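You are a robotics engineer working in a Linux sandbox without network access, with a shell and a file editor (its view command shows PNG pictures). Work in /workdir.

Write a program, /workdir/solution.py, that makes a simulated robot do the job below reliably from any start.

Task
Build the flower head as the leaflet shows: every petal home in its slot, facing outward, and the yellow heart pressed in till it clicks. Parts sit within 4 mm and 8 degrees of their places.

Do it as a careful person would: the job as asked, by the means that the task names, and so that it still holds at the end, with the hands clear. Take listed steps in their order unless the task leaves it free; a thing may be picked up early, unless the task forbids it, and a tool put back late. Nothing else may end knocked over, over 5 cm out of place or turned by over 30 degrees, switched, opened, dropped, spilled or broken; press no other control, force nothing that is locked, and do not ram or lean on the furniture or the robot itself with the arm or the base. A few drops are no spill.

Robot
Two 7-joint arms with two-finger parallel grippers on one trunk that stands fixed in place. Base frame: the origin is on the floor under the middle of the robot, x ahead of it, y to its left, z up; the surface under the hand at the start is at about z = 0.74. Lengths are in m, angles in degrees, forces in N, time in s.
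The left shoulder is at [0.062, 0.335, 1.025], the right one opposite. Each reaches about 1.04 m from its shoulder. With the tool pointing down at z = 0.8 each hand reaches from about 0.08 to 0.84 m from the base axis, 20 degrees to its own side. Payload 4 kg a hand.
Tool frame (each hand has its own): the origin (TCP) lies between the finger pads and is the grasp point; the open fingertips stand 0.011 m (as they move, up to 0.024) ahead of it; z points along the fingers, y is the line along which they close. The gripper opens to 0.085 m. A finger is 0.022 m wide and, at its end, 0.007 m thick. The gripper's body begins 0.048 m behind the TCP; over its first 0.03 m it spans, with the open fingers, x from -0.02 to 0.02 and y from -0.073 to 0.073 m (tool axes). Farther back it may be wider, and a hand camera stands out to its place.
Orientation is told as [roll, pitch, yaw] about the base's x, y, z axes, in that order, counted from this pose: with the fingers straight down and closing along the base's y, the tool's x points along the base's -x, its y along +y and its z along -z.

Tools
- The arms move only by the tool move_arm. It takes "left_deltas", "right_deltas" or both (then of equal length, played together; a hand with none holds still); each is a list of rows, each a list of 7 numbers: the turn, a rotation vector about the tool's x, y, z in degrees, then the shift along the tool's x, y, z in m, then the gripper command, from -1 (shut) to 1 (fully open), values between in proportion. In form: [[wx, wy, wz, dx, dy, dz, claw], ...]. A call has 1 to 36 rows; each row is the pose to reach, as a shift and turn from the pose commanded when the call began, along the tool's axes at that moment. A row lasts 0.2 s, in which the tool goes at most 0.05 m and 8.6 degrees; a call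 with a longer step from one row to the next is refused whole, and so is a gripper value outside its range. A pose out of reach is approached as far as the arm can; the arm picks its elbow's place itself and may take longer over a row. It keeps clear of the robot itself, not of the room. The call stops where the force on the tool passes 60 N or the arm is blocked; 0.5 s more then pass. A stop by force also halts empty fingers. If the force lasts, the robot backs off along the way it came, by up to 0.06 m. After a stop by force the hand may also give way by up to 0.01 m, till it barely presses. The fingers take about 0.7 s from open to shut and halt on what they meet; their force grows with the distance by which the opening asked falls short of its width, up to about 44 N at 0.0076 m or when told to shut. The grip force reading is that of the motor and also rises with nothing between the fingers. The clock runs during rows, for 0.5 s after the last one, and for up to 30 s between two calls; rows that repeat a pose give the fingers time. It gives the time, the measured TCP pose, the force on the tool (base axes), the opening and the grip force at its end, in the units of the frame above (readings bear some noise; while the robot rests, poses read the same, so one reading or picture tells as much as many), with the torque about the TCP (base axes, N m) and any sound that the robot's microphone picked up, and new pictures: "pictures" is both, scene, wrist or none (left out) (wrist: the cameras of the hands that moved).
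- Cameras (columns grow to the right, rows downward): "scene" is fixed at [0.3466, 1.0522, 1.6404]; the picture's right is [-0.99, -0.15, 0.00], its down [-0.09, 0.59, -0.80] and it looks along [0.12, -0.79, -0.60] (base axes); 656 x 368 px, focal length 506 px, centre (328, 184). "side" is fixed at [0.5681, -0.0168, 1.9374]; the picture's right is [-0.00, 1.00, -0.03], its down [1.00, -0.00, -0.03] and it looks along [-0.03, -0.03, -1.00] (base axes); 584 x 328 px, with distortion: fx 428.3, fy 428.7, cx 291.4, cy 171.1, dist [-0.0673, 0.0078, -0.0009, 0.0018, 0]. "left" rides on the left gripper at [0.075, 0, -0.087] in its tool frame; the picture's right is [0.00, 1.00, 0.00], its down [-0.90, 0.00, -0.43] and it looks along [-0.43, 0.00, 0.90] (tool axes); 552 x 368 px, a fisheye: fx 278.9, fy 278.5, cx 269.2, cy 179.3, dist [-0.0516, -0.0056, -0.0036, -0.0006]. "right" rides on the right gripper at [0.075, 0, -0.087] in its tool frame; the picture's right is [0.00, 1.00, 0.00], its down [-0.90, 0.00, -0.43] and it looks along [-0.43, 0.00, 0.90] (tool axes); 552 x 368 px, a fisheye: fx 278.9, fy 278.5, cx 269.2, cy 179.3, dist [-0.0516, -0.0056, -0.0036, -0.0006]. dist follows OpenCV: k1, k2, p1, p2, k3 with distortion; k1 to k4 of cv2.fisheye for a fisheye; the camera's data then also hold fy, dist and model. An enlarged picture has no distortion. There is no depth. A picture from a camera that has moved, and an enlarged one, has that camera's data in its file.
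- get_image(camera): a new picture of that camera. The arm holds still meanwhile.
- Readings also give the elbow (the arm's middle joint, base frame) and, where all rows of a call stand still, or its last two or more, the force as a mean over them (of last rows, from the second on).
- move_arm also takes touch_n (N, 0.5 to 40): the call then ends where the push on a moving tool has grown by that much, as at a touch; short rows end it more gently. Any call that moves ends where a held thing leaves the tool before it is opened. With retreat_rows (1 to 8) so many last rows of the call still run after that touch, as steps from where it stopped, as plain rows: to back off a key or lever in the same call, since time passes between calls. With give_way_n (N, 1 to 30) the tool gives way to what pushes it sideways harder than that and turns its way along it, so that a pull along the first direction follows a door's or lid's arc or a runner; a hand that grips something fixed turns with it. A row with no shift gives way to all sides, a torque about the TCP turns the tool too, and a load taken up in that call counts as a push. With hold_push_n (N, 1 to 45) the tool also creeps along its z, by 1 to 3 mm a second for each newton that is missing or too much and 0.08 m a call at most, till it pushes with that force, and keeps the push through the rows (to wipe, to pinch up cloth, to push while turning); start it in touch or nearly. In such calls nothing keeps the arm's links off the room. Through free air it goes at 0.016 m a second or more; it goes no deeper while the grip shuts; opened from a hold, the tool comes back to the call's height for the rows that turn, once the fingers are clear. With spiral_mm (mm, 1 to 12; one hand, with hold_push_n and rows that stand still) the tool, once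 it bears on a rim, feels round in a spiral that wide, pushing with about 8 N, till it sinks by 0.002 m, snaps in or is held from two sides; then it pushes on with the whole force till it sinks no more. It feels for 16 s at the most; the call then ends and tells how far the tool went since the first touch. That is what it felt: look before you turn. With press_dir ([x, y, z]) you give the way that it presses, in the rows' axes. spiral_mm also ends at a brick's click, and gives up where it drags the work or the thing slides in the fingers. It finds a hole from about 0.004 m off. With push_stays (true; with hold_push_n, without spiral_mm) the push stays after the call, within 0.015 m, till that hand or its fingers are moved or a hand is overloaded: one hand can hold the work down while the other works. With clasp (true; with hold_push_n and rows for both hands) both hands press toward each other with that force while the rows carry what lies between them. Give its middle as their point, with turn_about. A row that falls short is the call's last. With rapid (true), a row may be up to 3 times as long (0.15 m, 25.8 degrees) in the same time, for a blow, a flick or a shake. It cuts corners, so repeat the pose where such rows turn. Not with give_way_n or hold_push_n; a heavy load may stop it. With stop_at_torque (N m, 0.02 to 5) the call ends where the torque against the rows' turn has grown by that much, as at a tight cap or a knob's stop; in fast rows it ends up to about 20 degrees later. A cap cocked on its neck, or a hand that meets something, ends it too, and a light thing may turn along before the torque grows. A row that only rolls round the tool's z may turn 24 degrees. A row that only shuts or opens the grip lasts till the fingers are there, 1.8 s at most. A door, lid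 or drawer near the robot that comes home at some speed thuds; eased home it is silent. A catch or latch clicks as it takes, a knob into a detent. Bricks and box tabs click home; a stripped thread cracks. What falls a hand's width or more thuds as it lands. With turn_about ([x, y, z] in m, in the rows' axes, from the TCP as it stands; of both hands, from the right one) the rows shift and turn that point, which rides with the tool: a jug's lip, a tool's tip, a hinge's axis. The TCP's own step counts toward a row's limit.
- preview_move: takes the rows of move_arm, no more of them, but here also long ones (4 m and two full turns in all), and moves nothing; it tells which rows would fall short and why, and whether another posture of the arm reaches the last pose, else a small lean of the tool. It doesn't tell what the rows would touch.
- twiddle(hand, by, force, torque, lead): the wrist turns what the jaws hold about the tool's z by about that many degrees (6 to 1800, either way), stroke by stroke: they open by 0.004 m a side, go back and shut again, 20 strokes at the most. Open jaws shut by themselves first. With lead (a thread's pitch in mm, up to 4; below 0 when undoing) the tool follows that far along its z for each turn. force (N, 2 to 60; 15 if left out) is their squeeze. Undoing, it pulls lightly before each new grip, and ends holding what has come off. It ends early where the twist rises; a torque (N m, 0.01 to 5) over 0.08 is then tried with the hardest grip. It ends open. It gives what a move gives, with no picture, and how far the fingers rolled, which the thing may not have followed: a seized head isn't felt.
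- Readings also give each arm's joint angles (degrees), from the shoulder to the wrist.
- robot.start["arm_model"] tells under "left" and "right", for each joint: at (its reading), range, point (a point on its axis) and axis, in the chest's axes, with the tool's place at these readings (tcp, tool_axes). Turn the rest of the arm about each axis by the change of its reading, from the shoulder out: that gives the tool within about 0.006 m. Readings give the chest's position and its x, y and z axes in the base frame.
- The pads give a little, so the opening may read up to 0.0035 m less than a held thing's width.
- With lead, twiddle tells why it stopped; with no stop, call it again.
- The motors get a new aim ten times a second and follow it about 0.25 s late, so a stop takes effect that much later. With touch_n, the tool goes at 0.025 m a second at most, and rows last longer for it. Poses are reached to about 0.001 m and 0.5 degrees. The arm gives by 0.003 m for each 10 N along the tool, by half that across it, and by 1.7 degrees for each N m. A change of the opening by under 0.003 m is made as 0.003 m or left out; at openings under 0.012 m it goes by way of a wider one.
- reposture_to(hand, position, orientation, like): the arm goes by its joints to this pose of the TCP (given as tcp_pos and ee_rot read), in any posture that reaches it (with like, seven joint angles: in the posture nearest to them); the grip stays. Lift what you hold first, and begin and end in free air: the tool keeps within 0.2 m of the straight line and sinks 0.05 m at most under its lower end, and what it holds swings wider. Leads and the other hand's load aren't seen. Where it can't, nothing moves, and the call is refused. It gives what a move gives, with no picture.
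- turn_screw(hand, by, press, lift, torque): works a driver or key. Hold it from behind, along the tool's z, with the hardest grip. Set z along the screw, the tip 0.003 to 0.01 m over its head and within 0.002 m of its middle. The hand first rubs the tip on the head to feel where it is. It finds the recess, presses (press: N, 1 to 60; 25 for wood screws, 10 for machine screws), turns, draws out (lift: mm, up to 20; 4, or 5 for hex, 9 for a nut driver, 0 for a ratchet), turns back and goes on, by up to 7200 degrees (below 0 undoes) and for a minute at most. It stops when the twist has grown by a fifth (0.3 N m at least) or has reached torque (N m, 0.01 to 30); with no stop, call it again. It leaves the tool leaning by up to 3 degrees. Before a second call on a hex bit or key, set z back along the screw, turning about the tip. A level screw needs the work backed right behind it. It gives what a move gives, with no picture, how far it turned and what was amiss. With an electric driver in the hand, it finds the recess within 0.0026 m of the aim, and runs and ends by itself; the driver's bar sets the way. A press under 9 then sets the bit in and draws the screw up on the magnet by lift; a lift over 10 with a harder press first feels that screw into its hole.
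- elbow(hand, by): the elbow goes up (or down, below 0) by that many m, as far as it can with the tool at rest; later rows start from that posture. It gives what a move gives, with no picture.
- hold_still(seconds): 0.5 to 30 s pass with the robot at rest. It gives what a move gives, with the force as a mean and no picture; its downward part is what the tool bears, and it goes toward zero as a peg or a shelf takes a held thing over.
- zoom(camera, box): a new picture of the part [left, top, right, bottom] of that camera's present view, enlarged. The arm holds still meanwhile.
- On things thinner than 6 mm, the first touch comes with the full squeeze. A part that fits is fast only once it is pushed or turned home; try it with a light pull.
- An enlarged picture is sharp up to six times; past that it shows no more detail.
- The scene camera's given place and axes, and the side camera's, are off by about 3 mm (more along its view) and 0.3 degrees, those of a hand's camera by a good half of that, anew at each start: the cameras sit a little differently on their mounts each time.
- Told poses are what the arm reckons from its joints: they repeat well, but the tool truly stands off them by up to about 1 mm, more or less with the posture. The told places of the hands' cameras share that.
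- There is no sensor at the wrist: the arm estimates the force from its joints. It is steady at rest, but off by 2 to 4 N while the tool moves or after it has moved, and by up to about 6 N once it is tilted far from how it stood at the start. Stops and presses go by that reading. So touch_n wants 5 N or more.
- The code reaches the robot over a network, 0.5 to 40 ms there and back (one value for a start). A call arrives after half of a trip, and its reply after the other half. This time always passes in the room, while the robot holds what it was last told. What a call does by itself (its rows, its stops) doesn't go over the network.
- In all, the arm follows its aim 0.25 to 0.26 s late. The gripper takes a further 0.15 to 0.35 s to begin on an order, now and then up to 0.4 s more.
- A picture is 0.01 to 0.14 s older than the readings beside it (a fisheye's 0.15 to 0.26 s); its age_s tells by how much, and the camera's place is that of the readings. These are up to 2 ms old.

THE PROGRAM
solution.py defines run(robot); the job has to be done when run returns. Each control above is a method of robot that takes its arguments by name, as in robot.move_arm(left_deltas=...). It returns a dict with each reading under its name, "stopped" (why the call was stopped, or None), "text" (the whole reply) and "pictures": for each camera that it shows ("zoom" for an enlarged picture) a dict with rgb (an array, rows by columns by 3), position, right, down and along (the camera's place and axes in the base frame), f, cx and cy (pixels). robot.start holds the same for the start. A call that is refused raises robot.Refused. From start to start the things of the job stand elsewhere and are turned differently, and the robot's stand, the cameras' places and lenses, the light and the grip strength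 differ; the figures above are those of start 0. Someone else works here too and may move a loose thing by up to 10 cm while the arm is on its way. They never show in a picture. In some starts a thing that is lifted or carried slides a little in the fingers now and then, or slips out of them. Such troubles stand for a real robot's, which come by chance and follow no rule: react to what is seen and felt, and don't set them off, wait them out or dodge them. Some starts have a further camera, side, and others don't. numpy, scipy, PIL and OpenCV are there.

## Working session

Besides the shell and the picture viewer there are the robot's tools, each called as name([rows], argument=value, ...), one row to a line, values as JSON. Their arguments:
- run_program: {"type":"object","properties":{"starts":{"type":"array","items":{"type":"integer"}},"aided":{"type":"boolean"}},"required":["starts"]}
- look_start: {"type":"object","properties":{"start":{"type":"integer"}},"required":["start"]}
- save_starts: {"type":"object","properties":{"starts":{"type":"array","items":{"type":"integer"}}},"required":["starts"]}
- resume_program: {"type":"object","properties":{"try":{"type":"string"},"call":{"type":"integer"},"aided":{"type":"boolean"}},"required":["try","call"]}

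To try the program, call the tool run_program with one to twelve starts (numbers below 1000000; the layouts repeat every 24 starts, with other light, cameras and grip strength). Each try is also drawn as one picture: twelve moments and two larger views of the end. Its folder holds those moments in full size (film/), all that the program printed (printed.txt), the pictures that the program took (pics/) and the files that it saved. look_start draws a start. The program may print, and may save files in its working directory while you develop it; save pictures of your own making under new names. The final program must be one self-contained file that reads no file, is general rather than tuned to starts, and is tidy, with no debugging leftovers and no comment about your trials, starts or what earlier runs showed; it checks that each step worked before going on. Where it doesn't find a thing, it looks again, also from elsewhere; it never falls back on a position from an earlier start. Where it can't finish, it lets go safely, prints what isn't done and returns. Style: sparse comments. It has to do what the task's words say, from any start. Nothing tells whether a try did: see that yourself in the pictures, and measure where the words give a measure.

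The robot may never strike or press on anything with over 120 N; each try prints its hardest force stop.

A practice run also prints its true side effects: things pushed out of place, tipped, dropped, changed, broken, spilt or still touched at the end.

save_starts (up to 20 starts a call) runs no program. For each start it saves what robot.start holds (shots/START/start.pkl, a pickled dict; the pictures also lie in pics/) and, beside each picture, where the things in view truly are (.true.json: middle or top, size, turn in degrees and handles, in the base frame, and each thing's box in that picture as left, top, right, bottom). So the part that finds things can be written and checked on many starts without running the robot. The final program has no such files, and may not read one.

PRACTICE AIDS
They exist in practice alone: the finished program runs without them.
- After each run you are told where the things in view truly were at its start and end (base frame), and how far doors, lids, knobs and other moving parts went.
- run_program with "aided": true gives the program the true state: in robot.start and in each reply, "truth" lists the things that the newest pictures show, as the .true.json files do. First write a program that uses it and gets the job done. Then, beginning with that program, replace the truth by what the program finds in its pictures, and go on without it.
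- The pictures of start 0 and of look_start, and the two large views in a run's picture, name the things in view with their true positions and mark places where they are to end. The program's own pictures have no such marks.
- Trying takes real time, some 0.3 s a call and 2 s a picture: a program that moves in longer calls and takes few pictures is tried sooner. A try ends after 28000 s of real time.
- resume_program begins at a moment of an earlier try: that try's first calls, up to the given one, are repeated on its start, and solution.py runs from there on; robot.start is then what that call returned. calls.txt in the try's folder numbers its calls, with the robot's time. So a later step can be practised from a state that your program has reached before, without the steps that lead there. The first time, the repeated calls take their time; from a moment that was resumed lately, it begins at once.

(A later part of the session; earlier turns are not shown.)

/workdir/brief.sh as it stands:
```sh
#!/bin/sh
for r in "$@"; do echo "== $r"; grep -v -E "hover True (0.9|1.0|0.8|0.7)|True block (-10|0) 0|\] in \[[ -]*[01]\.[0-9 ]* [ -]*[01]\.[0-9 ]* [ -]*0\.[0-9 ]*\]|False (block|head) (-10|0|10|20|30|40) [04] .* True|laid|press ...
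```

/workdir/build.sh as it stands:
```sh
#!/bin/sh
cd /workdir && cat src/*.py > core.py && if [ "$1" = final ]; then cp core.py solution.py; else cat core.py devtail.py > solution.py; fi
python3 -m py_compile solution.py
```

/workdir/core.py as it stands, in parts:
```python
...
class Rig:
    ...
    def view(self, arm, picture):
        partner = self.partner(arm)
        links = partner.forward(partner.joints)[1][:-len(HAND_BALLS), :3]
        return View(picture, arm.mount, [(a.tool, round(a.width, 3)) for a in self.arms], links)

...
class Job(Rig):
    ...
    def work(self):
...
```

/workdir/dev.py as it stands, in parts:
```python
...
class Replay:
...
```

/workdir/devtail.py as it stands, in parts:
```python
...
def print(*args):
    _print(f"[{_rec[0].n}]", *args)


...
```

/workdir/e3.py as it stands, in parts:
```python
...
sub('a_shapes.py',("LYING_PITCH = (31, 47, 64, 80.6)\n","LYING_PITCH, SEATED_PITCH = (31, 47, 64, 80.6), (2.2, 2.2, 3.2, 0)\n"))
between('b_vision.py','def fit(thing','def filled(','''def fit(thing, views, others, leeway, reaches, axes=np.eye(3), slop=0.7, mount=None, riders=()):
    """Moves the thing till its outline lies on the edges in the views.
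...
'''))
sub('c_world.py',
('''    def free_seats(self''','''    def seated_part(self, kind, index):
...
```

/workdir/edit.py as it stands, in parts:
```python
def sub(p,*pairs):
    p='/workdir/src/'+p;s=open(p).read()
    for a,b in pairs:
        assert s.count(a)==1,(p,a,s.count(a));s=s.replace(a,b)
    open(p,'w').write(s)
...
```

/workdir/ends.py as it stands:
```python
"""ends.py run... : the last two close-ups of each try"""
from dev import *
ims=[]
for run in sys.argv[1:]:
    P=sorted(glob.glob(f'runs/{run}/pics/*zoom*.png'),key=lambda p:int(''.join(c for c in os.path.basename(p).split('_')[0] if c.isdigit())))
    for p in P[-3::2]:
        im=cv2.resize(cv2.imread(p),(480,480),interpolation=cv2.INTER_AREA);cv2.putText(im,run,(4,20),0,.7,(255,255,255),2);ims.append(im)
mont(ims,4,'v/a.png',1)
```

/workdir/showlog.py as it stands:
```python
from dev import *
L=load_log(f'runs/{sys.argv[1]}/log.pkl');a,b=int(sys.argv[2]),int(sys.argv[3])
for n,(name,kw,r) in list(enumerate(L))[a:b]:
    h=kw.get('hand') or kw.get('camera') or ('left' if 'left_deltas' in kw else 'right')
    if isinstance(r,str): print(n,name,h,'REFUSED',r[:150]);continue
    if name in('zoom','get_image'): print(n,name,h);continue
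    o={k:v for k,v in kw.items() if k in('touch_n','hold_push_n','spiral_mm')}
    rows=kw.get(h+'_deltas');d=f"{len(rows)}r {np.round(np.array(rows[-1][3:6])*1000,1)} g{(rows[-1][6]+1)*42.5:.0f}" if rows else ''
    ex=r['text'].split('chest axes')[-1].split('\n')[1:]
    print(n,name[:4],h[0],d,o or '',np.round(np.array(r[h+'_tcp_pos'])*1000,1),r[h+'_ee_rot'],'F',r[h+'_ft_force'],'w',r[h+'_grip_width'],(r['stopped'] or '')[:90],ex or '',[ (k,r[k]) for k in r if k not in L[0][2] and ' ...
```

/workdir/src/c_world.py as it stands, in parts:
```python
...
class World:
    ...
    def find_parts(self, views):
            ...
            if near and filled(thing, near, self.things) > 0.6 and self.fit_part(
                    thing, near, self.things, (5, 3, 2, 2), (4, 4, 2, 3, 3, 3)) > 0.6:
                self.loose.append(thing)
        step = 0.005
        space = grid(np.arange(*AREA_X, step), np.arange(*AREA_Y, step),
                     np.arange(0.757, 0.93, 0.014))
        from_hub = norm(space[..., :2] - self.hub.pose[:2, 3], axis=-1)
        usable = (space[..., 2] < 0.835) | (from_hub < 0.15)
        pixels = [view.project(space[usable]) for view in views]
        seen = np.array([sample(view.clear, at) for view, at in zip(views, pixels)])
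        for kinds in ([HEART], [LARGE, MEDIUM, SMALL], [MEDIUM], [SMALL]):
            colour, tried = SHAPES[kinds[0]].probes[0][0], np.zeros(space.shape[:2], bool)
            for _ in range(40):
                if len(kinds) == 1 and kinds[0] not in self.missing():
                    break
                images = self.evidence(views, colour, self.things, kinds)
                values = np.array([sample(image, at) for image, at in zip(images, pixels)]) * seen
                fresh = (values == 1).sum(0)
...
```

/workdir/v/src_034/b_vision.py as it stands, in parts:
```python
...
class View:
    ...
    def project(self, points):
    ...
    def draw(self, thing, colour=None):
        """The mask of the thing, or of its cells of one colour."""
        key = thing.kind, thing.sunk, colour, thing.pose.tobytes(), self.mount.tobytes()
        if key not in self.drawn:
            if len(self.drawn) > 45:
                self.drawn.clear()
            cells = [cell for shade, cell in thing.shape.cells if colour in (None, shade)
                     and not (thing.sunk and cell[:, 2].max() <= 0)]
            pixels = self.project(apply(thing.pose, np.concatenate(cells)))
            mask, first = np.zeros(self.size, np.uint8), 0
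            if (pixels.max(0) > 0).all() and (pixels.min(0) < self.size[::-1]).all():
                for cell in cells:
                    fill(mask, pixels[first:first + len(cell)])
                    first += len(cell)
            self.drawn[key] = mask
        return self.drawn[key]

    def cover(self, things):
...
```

```bash
cd /workdir && for r in 035_start72 035_start78; do echo == $r; ls -la runs/$r | head -20; cat runs/$r/printed.txt | cut -c1-300; tail -3 runs/$r/calls.txt | cut -c1-200; done; dmesg 2>/dev/null | tail -20; free -m; ps aux --sort=-rss | head -8 | cut -c1-200
```

```text
== 035_start72
total 8936
drwxr-xr-x  4 agent agent    4096 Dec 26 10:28 .
drwxr-xr-x 90 agent agent    4096 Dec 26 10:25 ..
-rw-r--r--  1 agent agent    1265 Jan  1  1970 calls.txt
drwxr-xr-x  2 agent agent    4096 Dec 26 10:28 film
-rw-r--r--  1 agent agent 1731705 Jan  1  1970 film.png
-rw-r--r--  1 agent agent 6998304 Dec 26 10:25 log.pkl
drwxr-xr-x  2 agent agent    4096 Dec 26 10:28 pics
-rw-r--r--  1 agent agent       0 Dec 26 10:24 printed.txt
-rw-r--r--  1 agent agent  114026 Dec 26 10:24 solution.py
-rw-r--r--  1 agent agent  281062 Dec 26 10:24 states.pkl
60 139.5 s reposture_to
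61 140.4 s move_arm
62 140.4 s zoom
== 035_start78
total 8644
drwxr-xr-x  4 agent agent    4096 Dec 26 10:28 .
drwxr-xr-x 90 agent agent    4096 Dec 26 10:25 ..
-rw-r--r--  1 agent agent    1286 Jan  1  1970 calls.txt
drwxr-xr-x  2 agent agent    4096 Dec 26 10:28 film
-rw-r--r--  1 agent agent 1499228 Jan  1  1970 film.png
-rw-r--r--  1 agent agent 6926974 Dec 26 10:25 log.pkl
drwxr-xr-x  2 agent agent    4096 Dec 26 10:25 pics
-rw-r--r--  1 agent agent       0 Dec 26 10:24 printed.txt
-rw-r--r--  1 agent agent  114026 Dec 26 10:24 solution.py
-rw-r--r--  1 agent agent  281062 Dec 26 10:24 states.pkl
61 138.0 s reposture_to
62 138.9 s move_arm
63 138.9 s zoom
               total        used        free      shared  buff/cache   available
Mem:            3984         373        3465          13         382        3611
Swap:              0           0           0
USER       PID %CPU %MEM    VSZ   RSS TTY      STAT START   TIME COMMAND
root         1  0.5  0.3  67480 14376 ?        S<Ll 01:33   3:08 /process_api --firecracker-init --addr 0.0.0.0:2024 --max-ws-buffer-size 32768 --block-local-connections --log-vsock-port 5002 --contro
agent    18121  0.0  0.1   7112  4236 ?        R    10:53   0:00 ps aux --sort=-rss
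agent      444  0.0  0.0   6120  3340 ?        Ss   01:33   0:00 bash /dev/fd/3
agent    18103  0.0  0.0   6120  3340 ?        S    10:53   0:00 bash /dev/fd/3
agent    18123  0.0  0.0   7696  3268 ?        S    10:53   0:00 cut -c1-200
agent    18122  0.0  0.0   7696  3264 ?        S    10:53   0:00 head -8
```

```bash
cd /workdir && python3 - <<'E'
from edit import *
sub('b_vision.py',('''            self.drawn[key] = mask
        return self.drawn[key]
''','''            self.drawn[key] = np.packbits(mask, axis=1)
        return np.unpackbits(self.drawn[key], axis=1, count=self.size[1])
'''))
sub('c_world.py',('''        pixels = [view.project(space[usable]) for view in views]
''','''        pixels = [np.rint(view.project(space[usable])).astype(np.int16) for view in views]
'''))
E
python3 t41.py 035_start72 100; cat > t42.py <<'E'
from dev import *
import resource
R=Replay(sys.argv[1]);t=time.process_time()
try: core.Job(R).work()
except Diverged as e: print(e)
print(R.n,len(R.log),time.process_time()-t,resource.getrusage(0).ru_maxrss//1024)
E
python3 t42.py 035_start72; python3 t42.py 035_start80
```

```text
imports 81
log 92
end
{'find_board': (50, 9, 151), 'travel': (3, 1, 251), 'find_leaflet': (18, 23, 149), 'fit_hub': (32, 54, 190), 'find_hub': (30, 23, 159), 'find_parts': (121, 61, 236), 'find_clutter': (45, 80, 251), 'best_spot': (6, 1, 251), 'next_plan': (2, 1, 251)} 305
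end
63 63 19.779547929 306
Setback: the small petal isn't where it was.
842 845 162.324423946 370
```

```bash
cd /workdir && python3 ends.py 035_start58 035_start73 035_start74 035_start76 035_start80 035_start81; ./brief.sh 035_start73 035_start74 035_start76 035_start80 035_start81 035_start83 035_start79 035_start75 035_start77| grep -v "PICK\|found\|unexplained \[\] missing \[\]"
```

```text
== 035_start73
[354] hover True 0.45 67.0 [-0.2 -0.2 -0.   1.  -0.3  0.1]
[435] in [ 0. -0. -1.]
[735] NOT IN [ 0.9  0.2 13.2]
[763] The flower head is built.
cpu 157 calls 765 refused 0
== 035_start74
[741]    home? True (3, 0) 3 0.49 [  0.1   0.3   2.2  -0.6   0.1 169.3]
[741] The flower head is built.
cpu 166 calls 745 refused 1
== 035_start76
[235] in [ 1.4 -0.7  2.6]
[375] hover True 0.21 84.0 [ 0.2  0.   1.3 -0.7  1.2  0. ]
[523] in [ 1.  -0.9  2.7]
[662] hover False 0.54 83.0 [0. 0. 0. 0. 0. 0.]
[726] The flower head is built.
cpu 154 calls 730 refused 2
== 035_start80
[657] Setback: the small petal isn't where it was.
[842] The flower head is built.
cpu 199 calls 844 refused 3
== 035_start81
[766] The flower head is built.
cpu 148 calls 769 refused 2
== 035_start83
[63] unexplained [] missing [0]
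[102] unexplained [array([ 725., -505.,  757.])] missing []
[706] The flower head is built.
cpu 155 calls 710 refused 0
== 035_start79
[735] The flower head is built.
cpu 123 calls 737 refused 0
== 035_start75
[682] The flower head is built.
cpu 111 calls 684 refused 1
== 035_start77
[635] The flower head is built.
cpu 123 calls 637 refused 0
```

View /workdir/v/a.png

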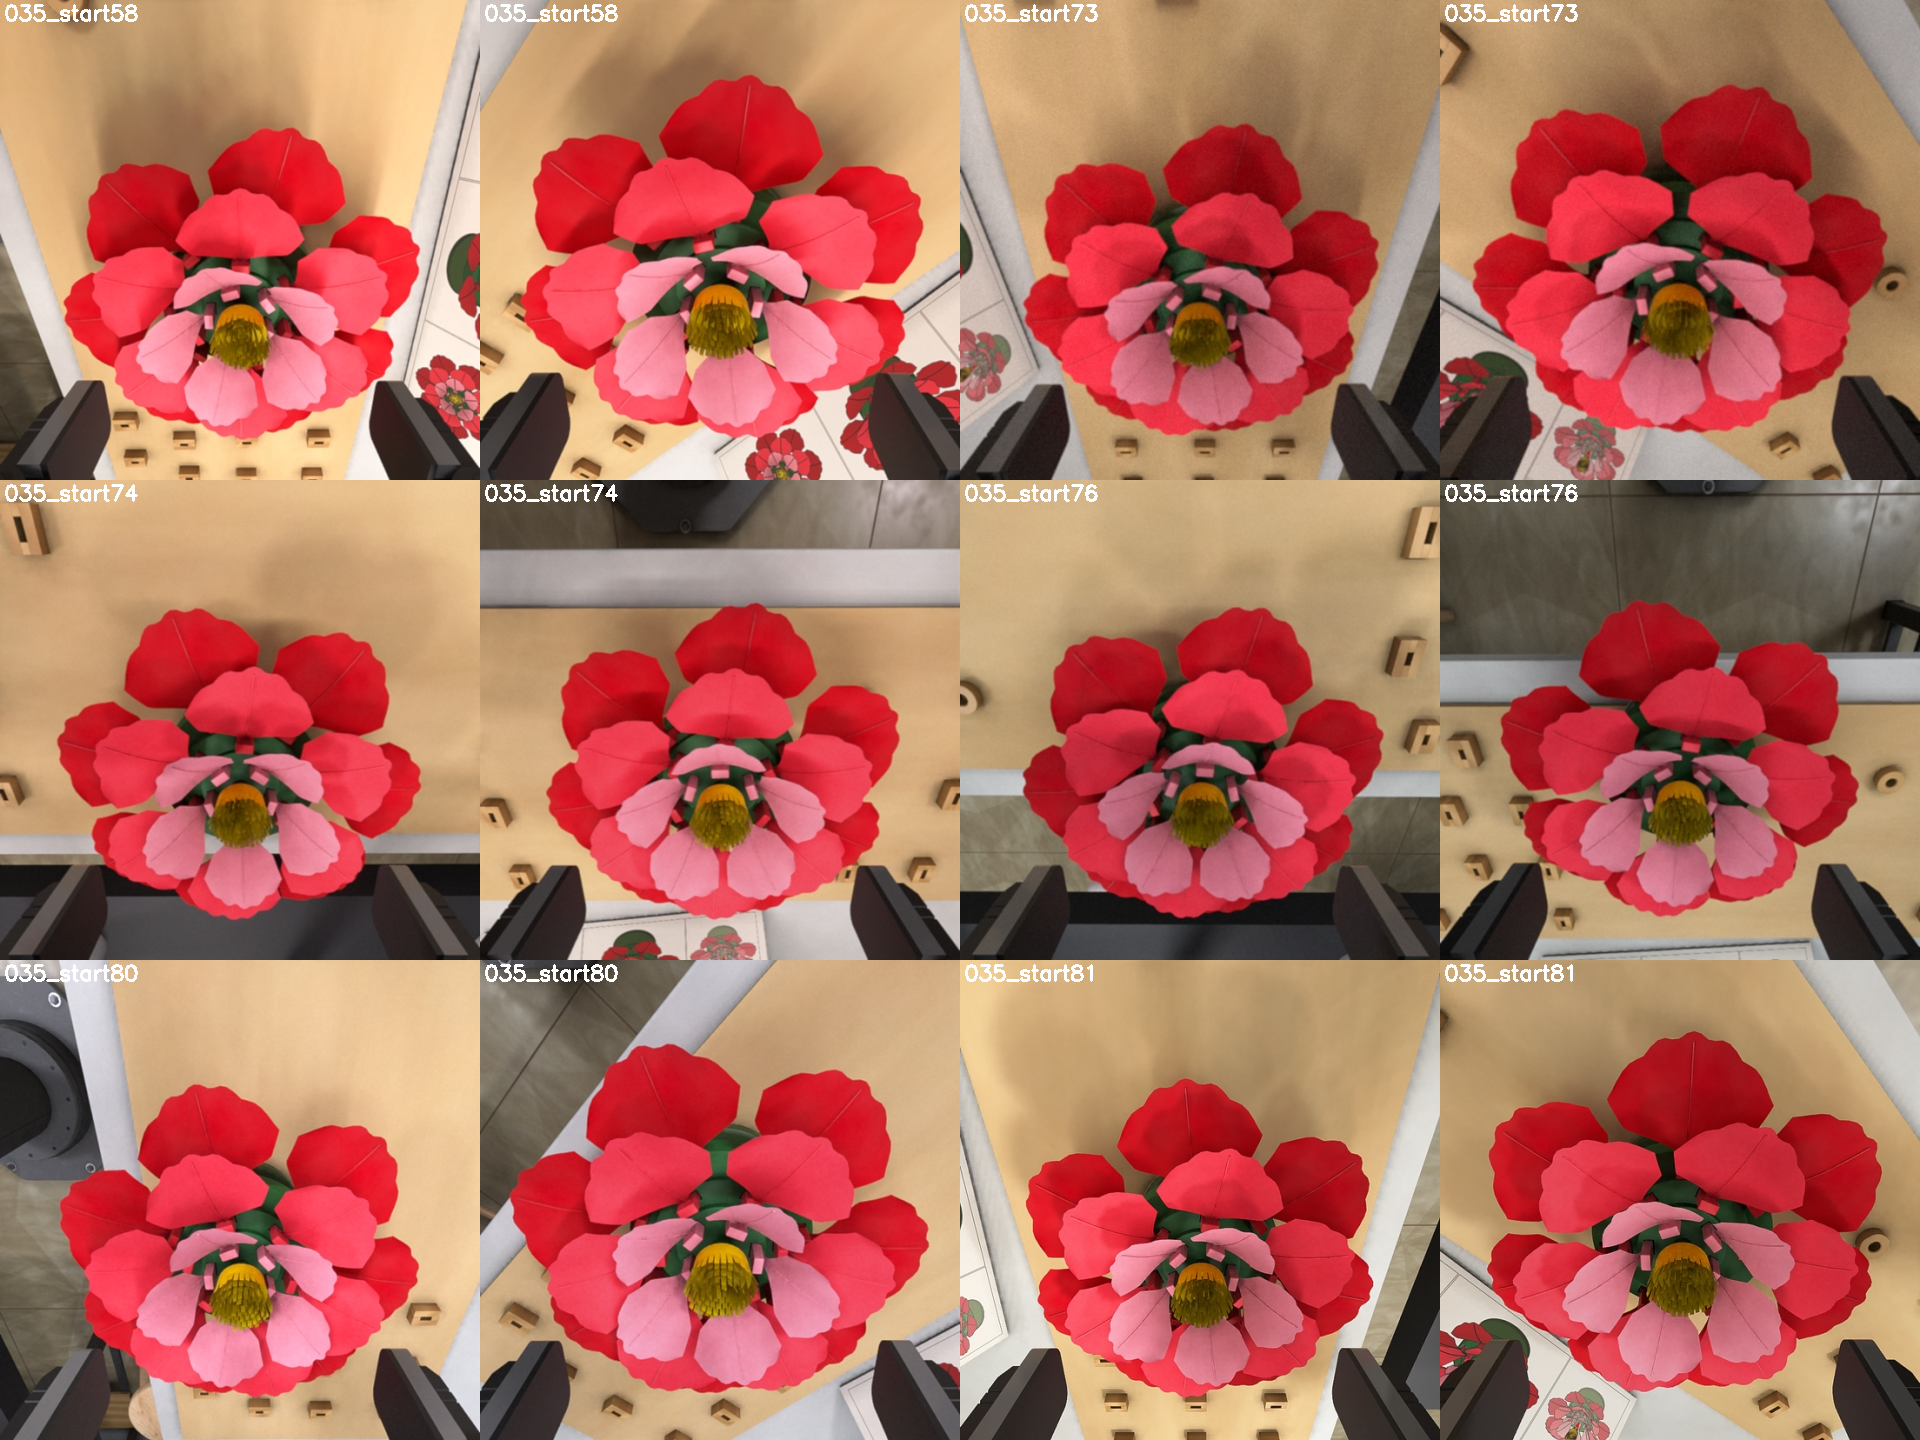

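```bash
cd /workdir && python3 showlog.py 035_start73 731 750 | cut -c1-170; python3 showlog.py 034_start57 682 700 | cut -c1-170; python3 showlog.py 035_start76 232 238 | cut -c1-170;python3 showlog.py 035_start76 520 526 | cut -c1-170; python3 showlog.py 035_start58 700 710 | cut -c1-170
```

```text
731 zoom left
732 move r 6r [ 37.4  -0.6 104.2] g0  [468.2  79.3 905.9] [0.6, -19.5, 97.0] F [-1.2, 0.5, 2.4] w 0.0456   
733 zoom right
734 move r 1r [ 0.8 -1.1  2.2] g0  [470.6  78.7 903.1] [1.2, -19.7, 97.2] F [-1.4, 0.1, 2.2] w 0.0456   
735 move r 8r [ 4.7 -0.2 13.2] g0 {'touch_n': 7} [470.1  79.6 897.7] [1.0, -19.6, 97.2] F [-1.9, 0.2, 1.5] w 0.0456 stopped in row 6 (right hand): the force on the tool c
736 move r 7r [-16.8   0.8 -47.1] g0  [470.   79.2 948.3] [0.9, -19.6, 97.3] F [-1.0, 1.4, 0.9] w 0.0456   
737 repo r   [ 471.9   80.2 1014.8] [0.8, -19.4, 121.1] F [-1.1, 0.4, 2.5] w 0.0456   
738 move r 2r [0. 0. 0.] g0  [ 472.    80.2 1014.7] [0.8, -19.4, 121.1] F [-1.2, 0.4, 2.8] w 0.0456   
739 zoom right
740 repo l   [ 305.6  247.9 1028.5] [-0.1, -42.2, -45.2] F [1.8, -1.0, 0.7] w 0.0848   
741 move l 2r [ 0. -0.  0.] g85  [ 305.7  247.8 1028.5] [-0.1, -42.1, -44.8] F [1.9, -1.1, 1.1] w 0.0848   
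742 zoom left
743 move r 6r [ 36.5  -0.4 102.7] g0  [471.   80.3 904.9] [0.7, -19.4, 119.6] F [-1.0, 1.1, 2.3] w 0.0456   
744 zoom right
745 move r 1r [1.  0.5 1.1] g0  [471.2  79.1 904.1] [1.2, -19.3, 119.5] F [-1.4, 1.5, 2.4] w 0.0456   
746 move r 8r [ 4.6 -0.2 13.2] g0 {'touch_n': 7} [471.   79.5 890.5] [1.0, -19.3, 119.5] F [0.1, 0.5, 2.4] w 0.0456   
747 move r 11r [ 7.2 -0.3 20.4] g0 {'touch_n': 17} [470.4  79.9 886. ] [0.7, -19.5, 119.7] F [-1.5, -0.1, 3.4] w 0.0456 stopped in row 10 (right hand): the force on the t
748 move r 15r [ 9.3 -0.3 26.4] g0 {'touch_n': 25} [471.   80.  884.8] [0.9, -19.6, 119.8] F [-3.2, 2.2, 2.7] w 0.0456 stopped in row 9 (right hand): the force on the too
749 move r 1r [ 0. -0.  0.] g49  [471.6  79.3 884.6] [0.9, -19.5, 119.8] F [-1.3, 0.6, 1.9] w 0.0497   
682 zoom left
683 move r 7r [ 36.7   0.7 103.7] g0  [454.7 144.4 905.5] [0.0, -20.0, 91.6] F [-0.5, 0.4, 0.9] w 0.0448   
684 zoom right
685 move r 1r [0.7 0.2 1.4] g0  [454.5 143.9 904.2] [0.1, -20.3, 91.2] F [-0.3, -0.9, -1.0] w 0.0448   
686 move r 8r [ 4.8 -0.  13.1] g0 {'touch_n': 7} [454.6 144.3 896.2] [0.1, -20.2, 91.3] F [0.7, 0.5, 1.6] w 0.0448 stopped in row 6 (right hand): the force on the tool ch
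687 move r 7r [-17.3   0.1 -46.9] g0  [454.6 144.4 947.2] [0.0, -20.2, 91.3] F [0.2, -0.8, -1.7] w 0.0448   
688 repo r   [ 454.6  143.9 1015. ] [0.1, -20.2, 91.3] F [1.0, -0.2, -1.3] w 0.0448   
689 move r 2r [-0.  0.  0.] g0  [ 454.6  144.  1014.6] [0.1, -20.2, 91.3] F [1.1, -0.3, -1.3] w 0.0448   
690 zoom right
691 repo l   [ 292.2  312.2 1028.4] [0.3, -42.1, -45.2] F [4.2, 2.0, 2.8] w 0.0853   
692 move l 2r [-0.  0.  0.] g85  [ 292.3  312.3 1028.3] [0.3, -42.0, -45.2] F [4.2, 1.9, 2.7] w 0.0853   
693 zoom left
694 move r 6r [ 37.4  -0.3 102.3] g0  [454.1 144.2 906. ] [0.2, -20.0, 90.5] F [0.2, -1.2, 0.7] w 0.0448   
695 zoom right
696 move r 1r [ 1.1 -0.4  1.8] g0  [455.4 144.3 903.7] [0.2, -20.0, 90.4] F [0.1, -1.4, 0.7] w 0.0448   
697 move r 8r [ 4.8 -0.  13.2] g0 {'touch_n': 7} [454.7 144.  889.9] [0.2, -20.0, 90.5] F [0.3, -0.3, 0.7] w 0.0448   
698 move r 11r [ 7.4 -0.  20.3] g0 {'touch_n': 17} [454.5 145.  885. ] [0.1, -20.5, 90.5] F [0.8, 0.6, -1.6] w 0.0448 stopped in row 10 (right hand): the force on the too
699 move r 1r [-0.  0. -0.] g49  [454.7 144.2 886.1] [0.1, -20.0, 90.6] F [0.3, -0.5, 0.0] w 0.0489   
232 zoom left
233 move l 1r [-0.3  0.2  2. ] g0  [513.6 -73.7 878.1] [-0.2, 0.1, -16.3] F [0.5, 0.7, 1.2] w 0.0128   
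234 move l 8r [-0.   0.1 14. ] g0 {'touch_n': 7} [514.6 -74.9 865.8] [-0.4, -0.3, -16.3] F [3.1, -1.4, 3.0] w 0.0128   
235 move l 10r [-0.   0.1 19.2] g0 {'touch_n': 14} [514.9 -74.8 862. ] [-0.5, -0.2, -16.1] F [0.8, -0.7, 3.3] w 0.0128 stopped in row 8 (left hand): the force on the tool
236 move l 1r [0. 0. 0.] g17  [513.9 -73.6 861.9] [-0.6, 0.3, -16.5] F [0.6, 1.3, 2.4] w 0.0168   
237 move l 8r [ -0.2  -0.5 -90. ] g17  [514.  -73.7 952.6] [-0.6, 0.2, -16.6] F [-0.1, 1.4, 0.4] w 0.0168   
520 zoom left
521 move l 1r [0.3 0.5 1.9] g0  [479.1 -61.7 889.4] [-0.4, -0.6, -5.1] F [0.0, 1.9, 1.3] w 0.0128   
522 move l 8r [ 0.2  0.  14. ] g0 {'touch_n': 7} [479.9 -61.8 876.6] [-0.6, -0.9, -5.1] F [3.2, 1.1, 3.5] w 0.0128   
523 move l 10r [ 0.2  0.1 19.2] g0 {'touch_n': 14} [480.  -62.4 873.7] [-0.5, -0.7, -5.1] F [1.1, -0.2, 2.9] w 0.0128 stopped in row 8 (left hand): the force on the tool 
524 move l 1r [-0.  0.  0.] g17  [479.8 -61.5 873.1] [-0.5, -0.7, -5.1] F [0.6, 0.5, 2.7] w 0.0168   
525 move l 7r [ -0.7  -0.5 -90. ] g17  [479.2 -61.5 963.8] [-0.5, -0.7, -5.1] F [-0.8, -0.1, -0.3] w 0.0168   
700 zoom left
701 move l 1r [0. 0. 0.] g58  [461.1 189.2 845.1] [0.0, -3.4, -172.1] F [1.4, 0.0, 1.2] w 0.0583   
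702 move l 2r [ 1.9  1.  16.3] g58  [463.  187.7 828.8] [0.0, -5.6, -172.2] F [0.7, -1.0, 0.6] w 0.0583   
703 move l 8r [ 0. -0. 40.] g58 {'touch_n': 9} [458.8 187.7 788.8] [0.1, -5.7, -172.2] F [0.3, -1.6, 2.3] w 0.0583   
704 move l 1r [-0. -0.  0.] g0  [458.3 187.9 789.1] [0.1, -5.7, -172.2] F [0.7, -1.4, 2.1] w 0.0429   
705 move l 2r [-0.8 -0.  -8. ] g0  [458.8 187.  796.8] [0.1, -5.7, -172.2] F [-0.6, -1.6, 1.2] w 0.0429   
706 move l 14r [ 111.   -49.1 -100.8] g0  [571.5 252.2 835.8] [0.1, -5.9, -172.2] F [-0.2, -0.8, 1.6] w 0.0184 stopped in row 12 (left hand): the held thing left the tool
707 move l 3r [ -9.7   0.2 -93.7] g0  [571.4 252.3 930.3] [0.0, -5.8, -172.3] F [-0.2, -0.7, -0.1] w 0.0   
708 repo r   [ 249.7 -559.8 1080.5] [-0.1, 0.1, 139.9] F [-0.4, -0.5, -0.7] w 0.0853   
709 move r 2r [0. 0. 0.] g85  [ 249.9 -559.8 1080.6] [0.0, 0.1, 139.9] F [-0.4, -0.5, -0.8] w 0.0853   
```

```bash
cd /workdir && ./build.sh
```

```text
(no output)
```

run_program(starts=[12,13,14,15,16,17,72,78])

```text
start 12: the program ran to its end; ended at 1447 s after 718 calls; force stops 0; side effects: none; picture: runs/036_start12/film.png
truly, at the start (base frame, m): flower hub middle [0.477, 0.045, 0.792], turned -90.0 degrees; large flower petal middle [0.345, 0.427, 0.774], turned -90.0 degrees; large flower petal middle [0.458, 0.426, 0.774], turned -90.0 degrees; large flower petal middle [0.571, 0.426, 0.774], turned -90.0 degrees; large flower petal middle [0.345, 0.333, 0.774], turned -90.0 degrees; large flower petal middle [0.458, 0.332, 0.774], turned -90.0 degrees; large flower petal middle [0.571, 0.332, 0.774], turned -90.0 degrees; large flower petal middle [0.57, 0.238, 0.774], turned -90.0 degrees; medium flower petal middle [0.481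, -0.166, 0.783], turned -90.0 degrees; medium flower petal middle [0.48, -0.255, 0.783], turned -90.0 degrees; medium flower petal middle [0.48, -0.344, 0.783], turned -90.0 degrees; medium flower petal middle [0.818, -0.207, 0.742], turned -2.0 degrees; medium flower petal middle [0.58, -0.255, 0.783], turned -90.0 degrees; medium flower petal middle [0.58, -0.344, 0.783], turned -90.0 degrees; small flower petal middle [0.312, -0.227, 0.758], turned -55.0 degrees; small flower petal middle [0.288, -0.388, 0.747], turned -118.0 degrees
truly, at the end (base frame, m): flower hub middle [0.477, 0.044, 0.792], turned -91.0 degrees; large flower petal middle [0.497, -0.051, 0.833], turned -78.0 degrees; large flower petal middle [0.418, 0.121, 0.833], turned 127.0 degrees; large flower petal middle [0.415, -0.031, 0.833], turned -130.0 degrees; large flower petal middle [0.566, 0.084, 0.833], turned 24.0 degrees; large flower petal middle [0.501, 0.138, 0.833], turned 76.0 degrees; large flower petal middle [0.38, 0.046, 0.833], turned 179.0 degrees; large flower petal middle [0.564, 0.0, 0.833], turned -27.0 degrees; medium flower petal middle [0.54, 0.006, 0.849], turned -31.0 degrees; medium flower petal middle [0.475, -0.03, 0.849], turned -91.0 degrees; medium flower petal middle [0.413, 0.009, 0.849], turned -151.0 degrees; medium flower petal middle [0.542, 0.079, 0.849], turned 29.0 degrees; medium flower petal middle [0.479, 0.117, 0.849], turned 89.0 degrees; medium flower petal middle [0.415, 0.082, 0.849], turned 149.0 degrees; small flower petal middle [0.515, 0.07, 0.861], turned 35.0 degrees; small flower petal middle [0.431, 0.045, 0.861], turned 179.0 degrees
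 -10 0 12 [6.  0.  1.5] 2.3 True
[262] hover True 0.93 96.0 [-0.2  0.  -0.1 -0.6 -0.4 -0. ]
[267] in [ 0.5 -1.  -0.6]
[271] PICK left large petal True block -10 0 12 [7.5 0.  1.5] 1.6 True
[288] hover True 0.98 94.0 [ 0.1  0.   1.7 -0.2  0.3 -0.1]
[293] in [-0.   0.1 -0.3]
[297] PICK left large petal True block -10 0 12 [7.5 0.  1.5] 1.9 True
[314] hover True 0.92 89.0 [ 0.3 -0.   1.4  0.1 -0.1  0.2]
[319] in [-0.4 -0.3  0.1]
[332] PICK right medium petal True block -10 0 12 [7.5 0.  1.5] 2.1 True
[351] hover True 0.92 76.0 [-0.1 -0.1  0.2 -0.3  0.9 -0.2]
[356] in [ 1.   0.2 -0.2]
[360] PICK right medium petal True block -10 0 12 [7.5 0.  1.5] 2.1 True
[375] hover True 0.98 53.0 [-0.   0.   0.7 -0.5  1.7  0.2]
[380] in [-0.2  0.1 -0.4]
[384] PICK right medium petal True block -10 0 12 [7.5 0.  1.5] 2.1 True
[401] hover True 0.87 94.0 [-0.2 -0.   0.7  0.5  0.3  0.3]
[406] in [0.4 0.5 0.1]
[410] PICK right medium petal True block -10 0 12 [7.5 0.  1.5] 2.1 True
[425] hover True 0.99 135.0 [-0.5 -0.1  1.  -0.1  0.3 -0.2]
[430] in [-0.   0.5  0.1]
[434] PICK right medium petal True block -10 0 12 [7.5 0.  1.5] 2.1 True
[451] hover True 0.92 119.0 [-0.3 -0.   1.3 -0.9  0.6  0.5]
[456] in [1.  0.6 0.4]
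[460] PICK right medium petal False block 60 0 13 [-7.5  0.   7.5] 4.6 False
[488] laid
[488] PICK right medium petal False block 0 0 47 [7.5 0.  0. ] 3.3 True
[506] hover True 0.94 112.0 [ 1.1 -0.  -0.1 -0.2  0.3 -0.4]
[511] in [ 0.8  0.8 -0.7]
[526] PICK right small petal False block 0 0 53 [9.  0.  4.5] 1.9 True
[543] hover True 0.96 48.0 [ 0.6 -0.  -0.4  0.   0.4 -0.1]
[548] in [ 0.5  0.2 -0.6]
[552] PICK right small petal False block 10 0 58 [6.  0.  1.5] 3.8 True
[570] hover True 0.73 74.0 [-0.3 -0.   0.5  0.3  0.2  0.4]
[575] in [ 0.6  0.3 -0.1]
[579] PICK right small petal False block 0 0 62 [7.5 0.  3. ] 2.9 True
[596] hover True 0.93 28.0 [ 1.5  0.1 -0.1  0.  -0.1  0.1]
[601] in [-0.2  0.2 -0.8]
[608] PICK left small petal False block 10 0 52 [7.5 0.  3. ] 3.0 True
[628] hover True 0.97 66.0 [-0.6 -0.   0.5 -0.2  0.2 -0.4]
[633] in [-0.1 -0.4  0.3]
[637] PICK right small petal False block 0 0 54 [ 7.5  0.  -1.5] 5.5 True
[656] hover True 0.92 92.0 [ 0.4 -0.1 -0.3  0.1  0.   0.7]
[661] in [ 0.3  0.3 -0.5]
[676] PICK left heart False head 20 0 61 [ 0.   0.  -1.5] 1.7 True
[695] hover True 0.99 165.0 [ 0.   0.7 -0.1  0.6 -0.1  6.3]
[700] press 17 False
[701] press 25 True
[701] in [-0.4 -0.1 -0.3]
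[714] The flower head is built.
cpu 108 calls 718 refused 0

start 13: the program ran to its end; ended at 1423 s after 677 calls; force stops 0; side effects: none; picture: runs/036_start13/film.png
truly, at the start (base frame, m): flower hub middle [0.573, -0.075, 0.792], turned -91.0 degrees; large flower petal middle [0.443, 0.308, 0.774], turned -91.0 degrees; large flower petal middle [0.556, 0.307, 0.774], turned -91.0 degrees; large flower petal middle [0.669, 0.305, 0.774], turned -91.0 degrees; large flower petal middle [0.442, 0.214, 0.774], turned -91.0 degrees; large flower petal middle [0.555, 0.213, 0.774], turned -91.0 degrees; large flower petal middle [0.846, 0.262, 0.744], turned 10.0 degrees; large flower petal middle [0.667, 0.117, 0.774], turned -91.0 degrees; medium flower petal middle [0.576, -0.285, 0.783], turned -91.0 degrees; medium flower petal middle [0.575, -0.374, 0.783], turned -91.0 degrees; medium flower petal middle [0.574, -0.463, 0.783], turned -91.0 degrees; medium flower petal middle [0.676, -0.286, 0.783], turned -91.0 degrees; medium flower petal middle [0.675, -0.375, 0.783], turned -91.0 degrees; medium flower petal middle [0.674, -0.464, 0.783], turned -91.0 degrees; small flower petal middle [0.621, -0.179, 0.751], turned 31.0 degrees; small flower petal middle [0.488, -0.366, 0.79], turned -91.0 degrees
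truly, at the end (base frame, m): flower hub middle [0.568, -0.075, 0.792], turned -90.0 degrees; large flower petal middle [0.507, 0.0, 0.833], turned 128.0 degrees; large flower petal middle [0.655, -0.033, 0.833], turned 26.0 degrees; large flower petal middle [0.589, -0.17, 0.833], turned -77.0 degrees; large flower petal middle [0.59, 0.019, 0.833], turned 77.0 degrees; large flower petal middle [0.471, -0.075, 0.833], turned 180.0 degrees; large flower petal middle [0.507, -0.151, 0.833], turned -129.0 degrees; large flower petal middle [0.655, -0.118, 0.833], turned -26.0 degrees; medium flower petal middle [0.568, -0.149, 0.849], turned -90.0 degrees; medium flower petal middle [0.631, -0.112, 0.849], turned -30.0 degrees; medium flower petal middle [0.504, -0.112, 0.849], turned -150.0 degrees; medium flower petal middle [0.504, -0.039, 0.849], turned 150.0 degrees; medium flower petal middle [0.568, -0.002, 0.849], turned 90.0 degrees; medium flower petal middle [0.631, -0.039, 0.849], turned 30.0 degrees; small flower petal middle [0.554, -0.031, 0.861], turned 108.0 degrees; small flower petal middle [0.605, -0.103, 0.861], turned -36.0 degrees
04] PICK left large petal True block 10 0 8 [ 3.  0. -3.] 2.7 True
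[219] hover True 1.0 121.0 [ 0.1 -0.   0.6  0.3  0.3 -0. ]
[224] in [ 0.1 -0.4 -0.3]
[228] PICK left large petal True block 10 0 8 [ 3.  0. -3.] 2.7 True
[245] hover True 0.95 109.0 [ 0.6 -0.2  0.9 -1.6 -0.4  0.1]
[250] in [ 0.4 -0.7  0.2]
[254] PICK left large petal True block 20 0 18 [-3.   0.  -1.5] 2.9 True
[271] hover True 0.87 115.0 [ 0.8 -0.1  1.4 -0.9  0.   0.2]
[276] in [ 0.2 -0.7  0.5]
[291] PICK right medium petal True block -10 0 12 [7.5 0.  1.5] 2.1 True
[310] hover True 0.94 71.0 [ 0.8  0.3 -0.2  0.3  0.4 -0.2]
[315] in [ 0.2 -0.2 -0.4]
[319] PICK right medium petal True block -10 0 12 [7.5 0.  1.5] 2.1 True
[336] hover True 0.84 67.0 [-0.5 -0.1  0.7  0.5  0.3 -0.1]
[341] in [-0.3  0.2 -0.6]
[345] PICK right medium petal True block -10 0 12 [7.5 0.  1.5] 2.1 True
[360] hover True 0.89 97.0 [ 0.3 -0.   1.   1.4  0.1  0.2]
[365] in [ 0.4  0.4 -0.1]
[369] PICK right medium petal True block -10 0 12 [7.5 0.  1.5] 2.1 True
[384] hover True 0.93 129.0 [ 0.3  0.1  0.5 -0.1  0.5 -0.1]
[389] in [-0.2  0.2 -0.1]
[393] PICK right medium petal True block -10 0 12 [7.5 0.  1.5] 2.1 True
[410] hover True 0.94 125.0 [-0.4  0.   0.7  0.9 -0.   0.1]
[415] in [ 0.5 -0.6 -0.7]
[419] PICK right medium petal True block 0 0 3 [7.5 0.  0. ] 2.8 True
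[434] hover True 0.88 83.0 [-0.4 -0.   0.4 -0.2 -0.1 -0.4]
[439] in [ 0.5  0.1 -0.4]
[454] PICK left small petal False block 10 0 52 [6.  0.  1.5] 3.5 True
[475] hover True 0.95 122.0 [0.9 0.1 0.7 0.4 0.2 0.7]
[480] in [-0.4  0.3  0.2]
[484] PICK right small petal False block 10 0 52 [6.  0.  1.5] 2.2 True
[504] hover True 0.95 124.0 [-0.2  0.1  0.2  0.1 -0.6  0.1]
[509] in [ 0.7 -0.1 -0.2]
[513] PICK right small petal True block 0 0 3 [7.5 0.  3. ] 1.5 True
[530] hover True 0.97 30.0 [-0.5  0.   0.7 -0.   0.8 -0. ]
[535] in [0.1 0.7 0.1]
[539] PICK right small petal False block 0 0 51 [7.5 0.  3. ] 2.4 True
[555] hover True 0.84 102.0 [ 0.6 -0.   0.8 -0.6  0.9 -0.2]
[560] in [ 0.8  0.7 -0.2]
[564] PICK right small petal False block 75 0 7 [0.  0.  1.5] 4.0 False
[594] laid
[594] PICK left small petal False block 0 0 62 [7.5 0.  3. ] 3.0 True
[616] hover True 0.94 35.0 [ 0.1  0.2 -0.3  0.1  1.6  0. ]
[621] in [-0.  -0.5  0.1]
[636] PICK left heart False head 20 0 59 [ 0.   0.  -1.5] 1.9 True
[655] hover True 0.95 168.0 [ 1.2  0.8 -1.5  0.1 -0.9  6.2]
[660] press 17 True
[660] in [ 0.5 -0.7 -0.5]
[675] The flower head is built.
cpu 83 calls 677 refused 3

start 14: the program ran to its end; ended at 1096 s after 497 calls; force stops 0; side effects: none; picture: runs/036_start14/film.png
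truly, at the start (base frame, m): flower hub middle [0.576, 0.123, 0.792], turned 173.0 degrees; large flower petal middle [0.53, 0.456, 0.761], turned -92.0 degrees; large flower petal middle [0.649, 0.428, 0.774], turned -91.0 degrees; large flower petal middle [0.793, 0.486, 0.747], turned 172.0 degrees; large flower petal middle [0.535, 0.335, 0.774], turned -91.0 degrees; large flower petal middle [0.648, 0.334, 0.774], turned -91.0 degrees; large flower petal middle [0.761, 0.332, 0.774], turned -91.0 degrees; large flower petal middle [0.759, 0.238, 0.774], turned -91.0 degrees; medium flower petal middle [0.666, -0.164, 0.783], turned -91.0 degrees; medium flower petal middle [0.665, -0.253, 0.783], turned -91.0 degrees; medium flower petal middle [0.664, -0.342, 0.783], turned -91.0 degrees; medium flower petal middle [0.766, -0.165, 0.783], turned -91.0 degrees; medium flower petal middle [0.765, -0.254, 0.783], turned -91.0 degrees; medium flower petal middle [0.862, -0.395, 0.742], turned -51.0 degrees; small flower petal middle [0.514, -0.03, 0.751], turned 111.0 degrees; small flower petal middle [0.625, -0.031, 0.751], turned 129.0 degrees
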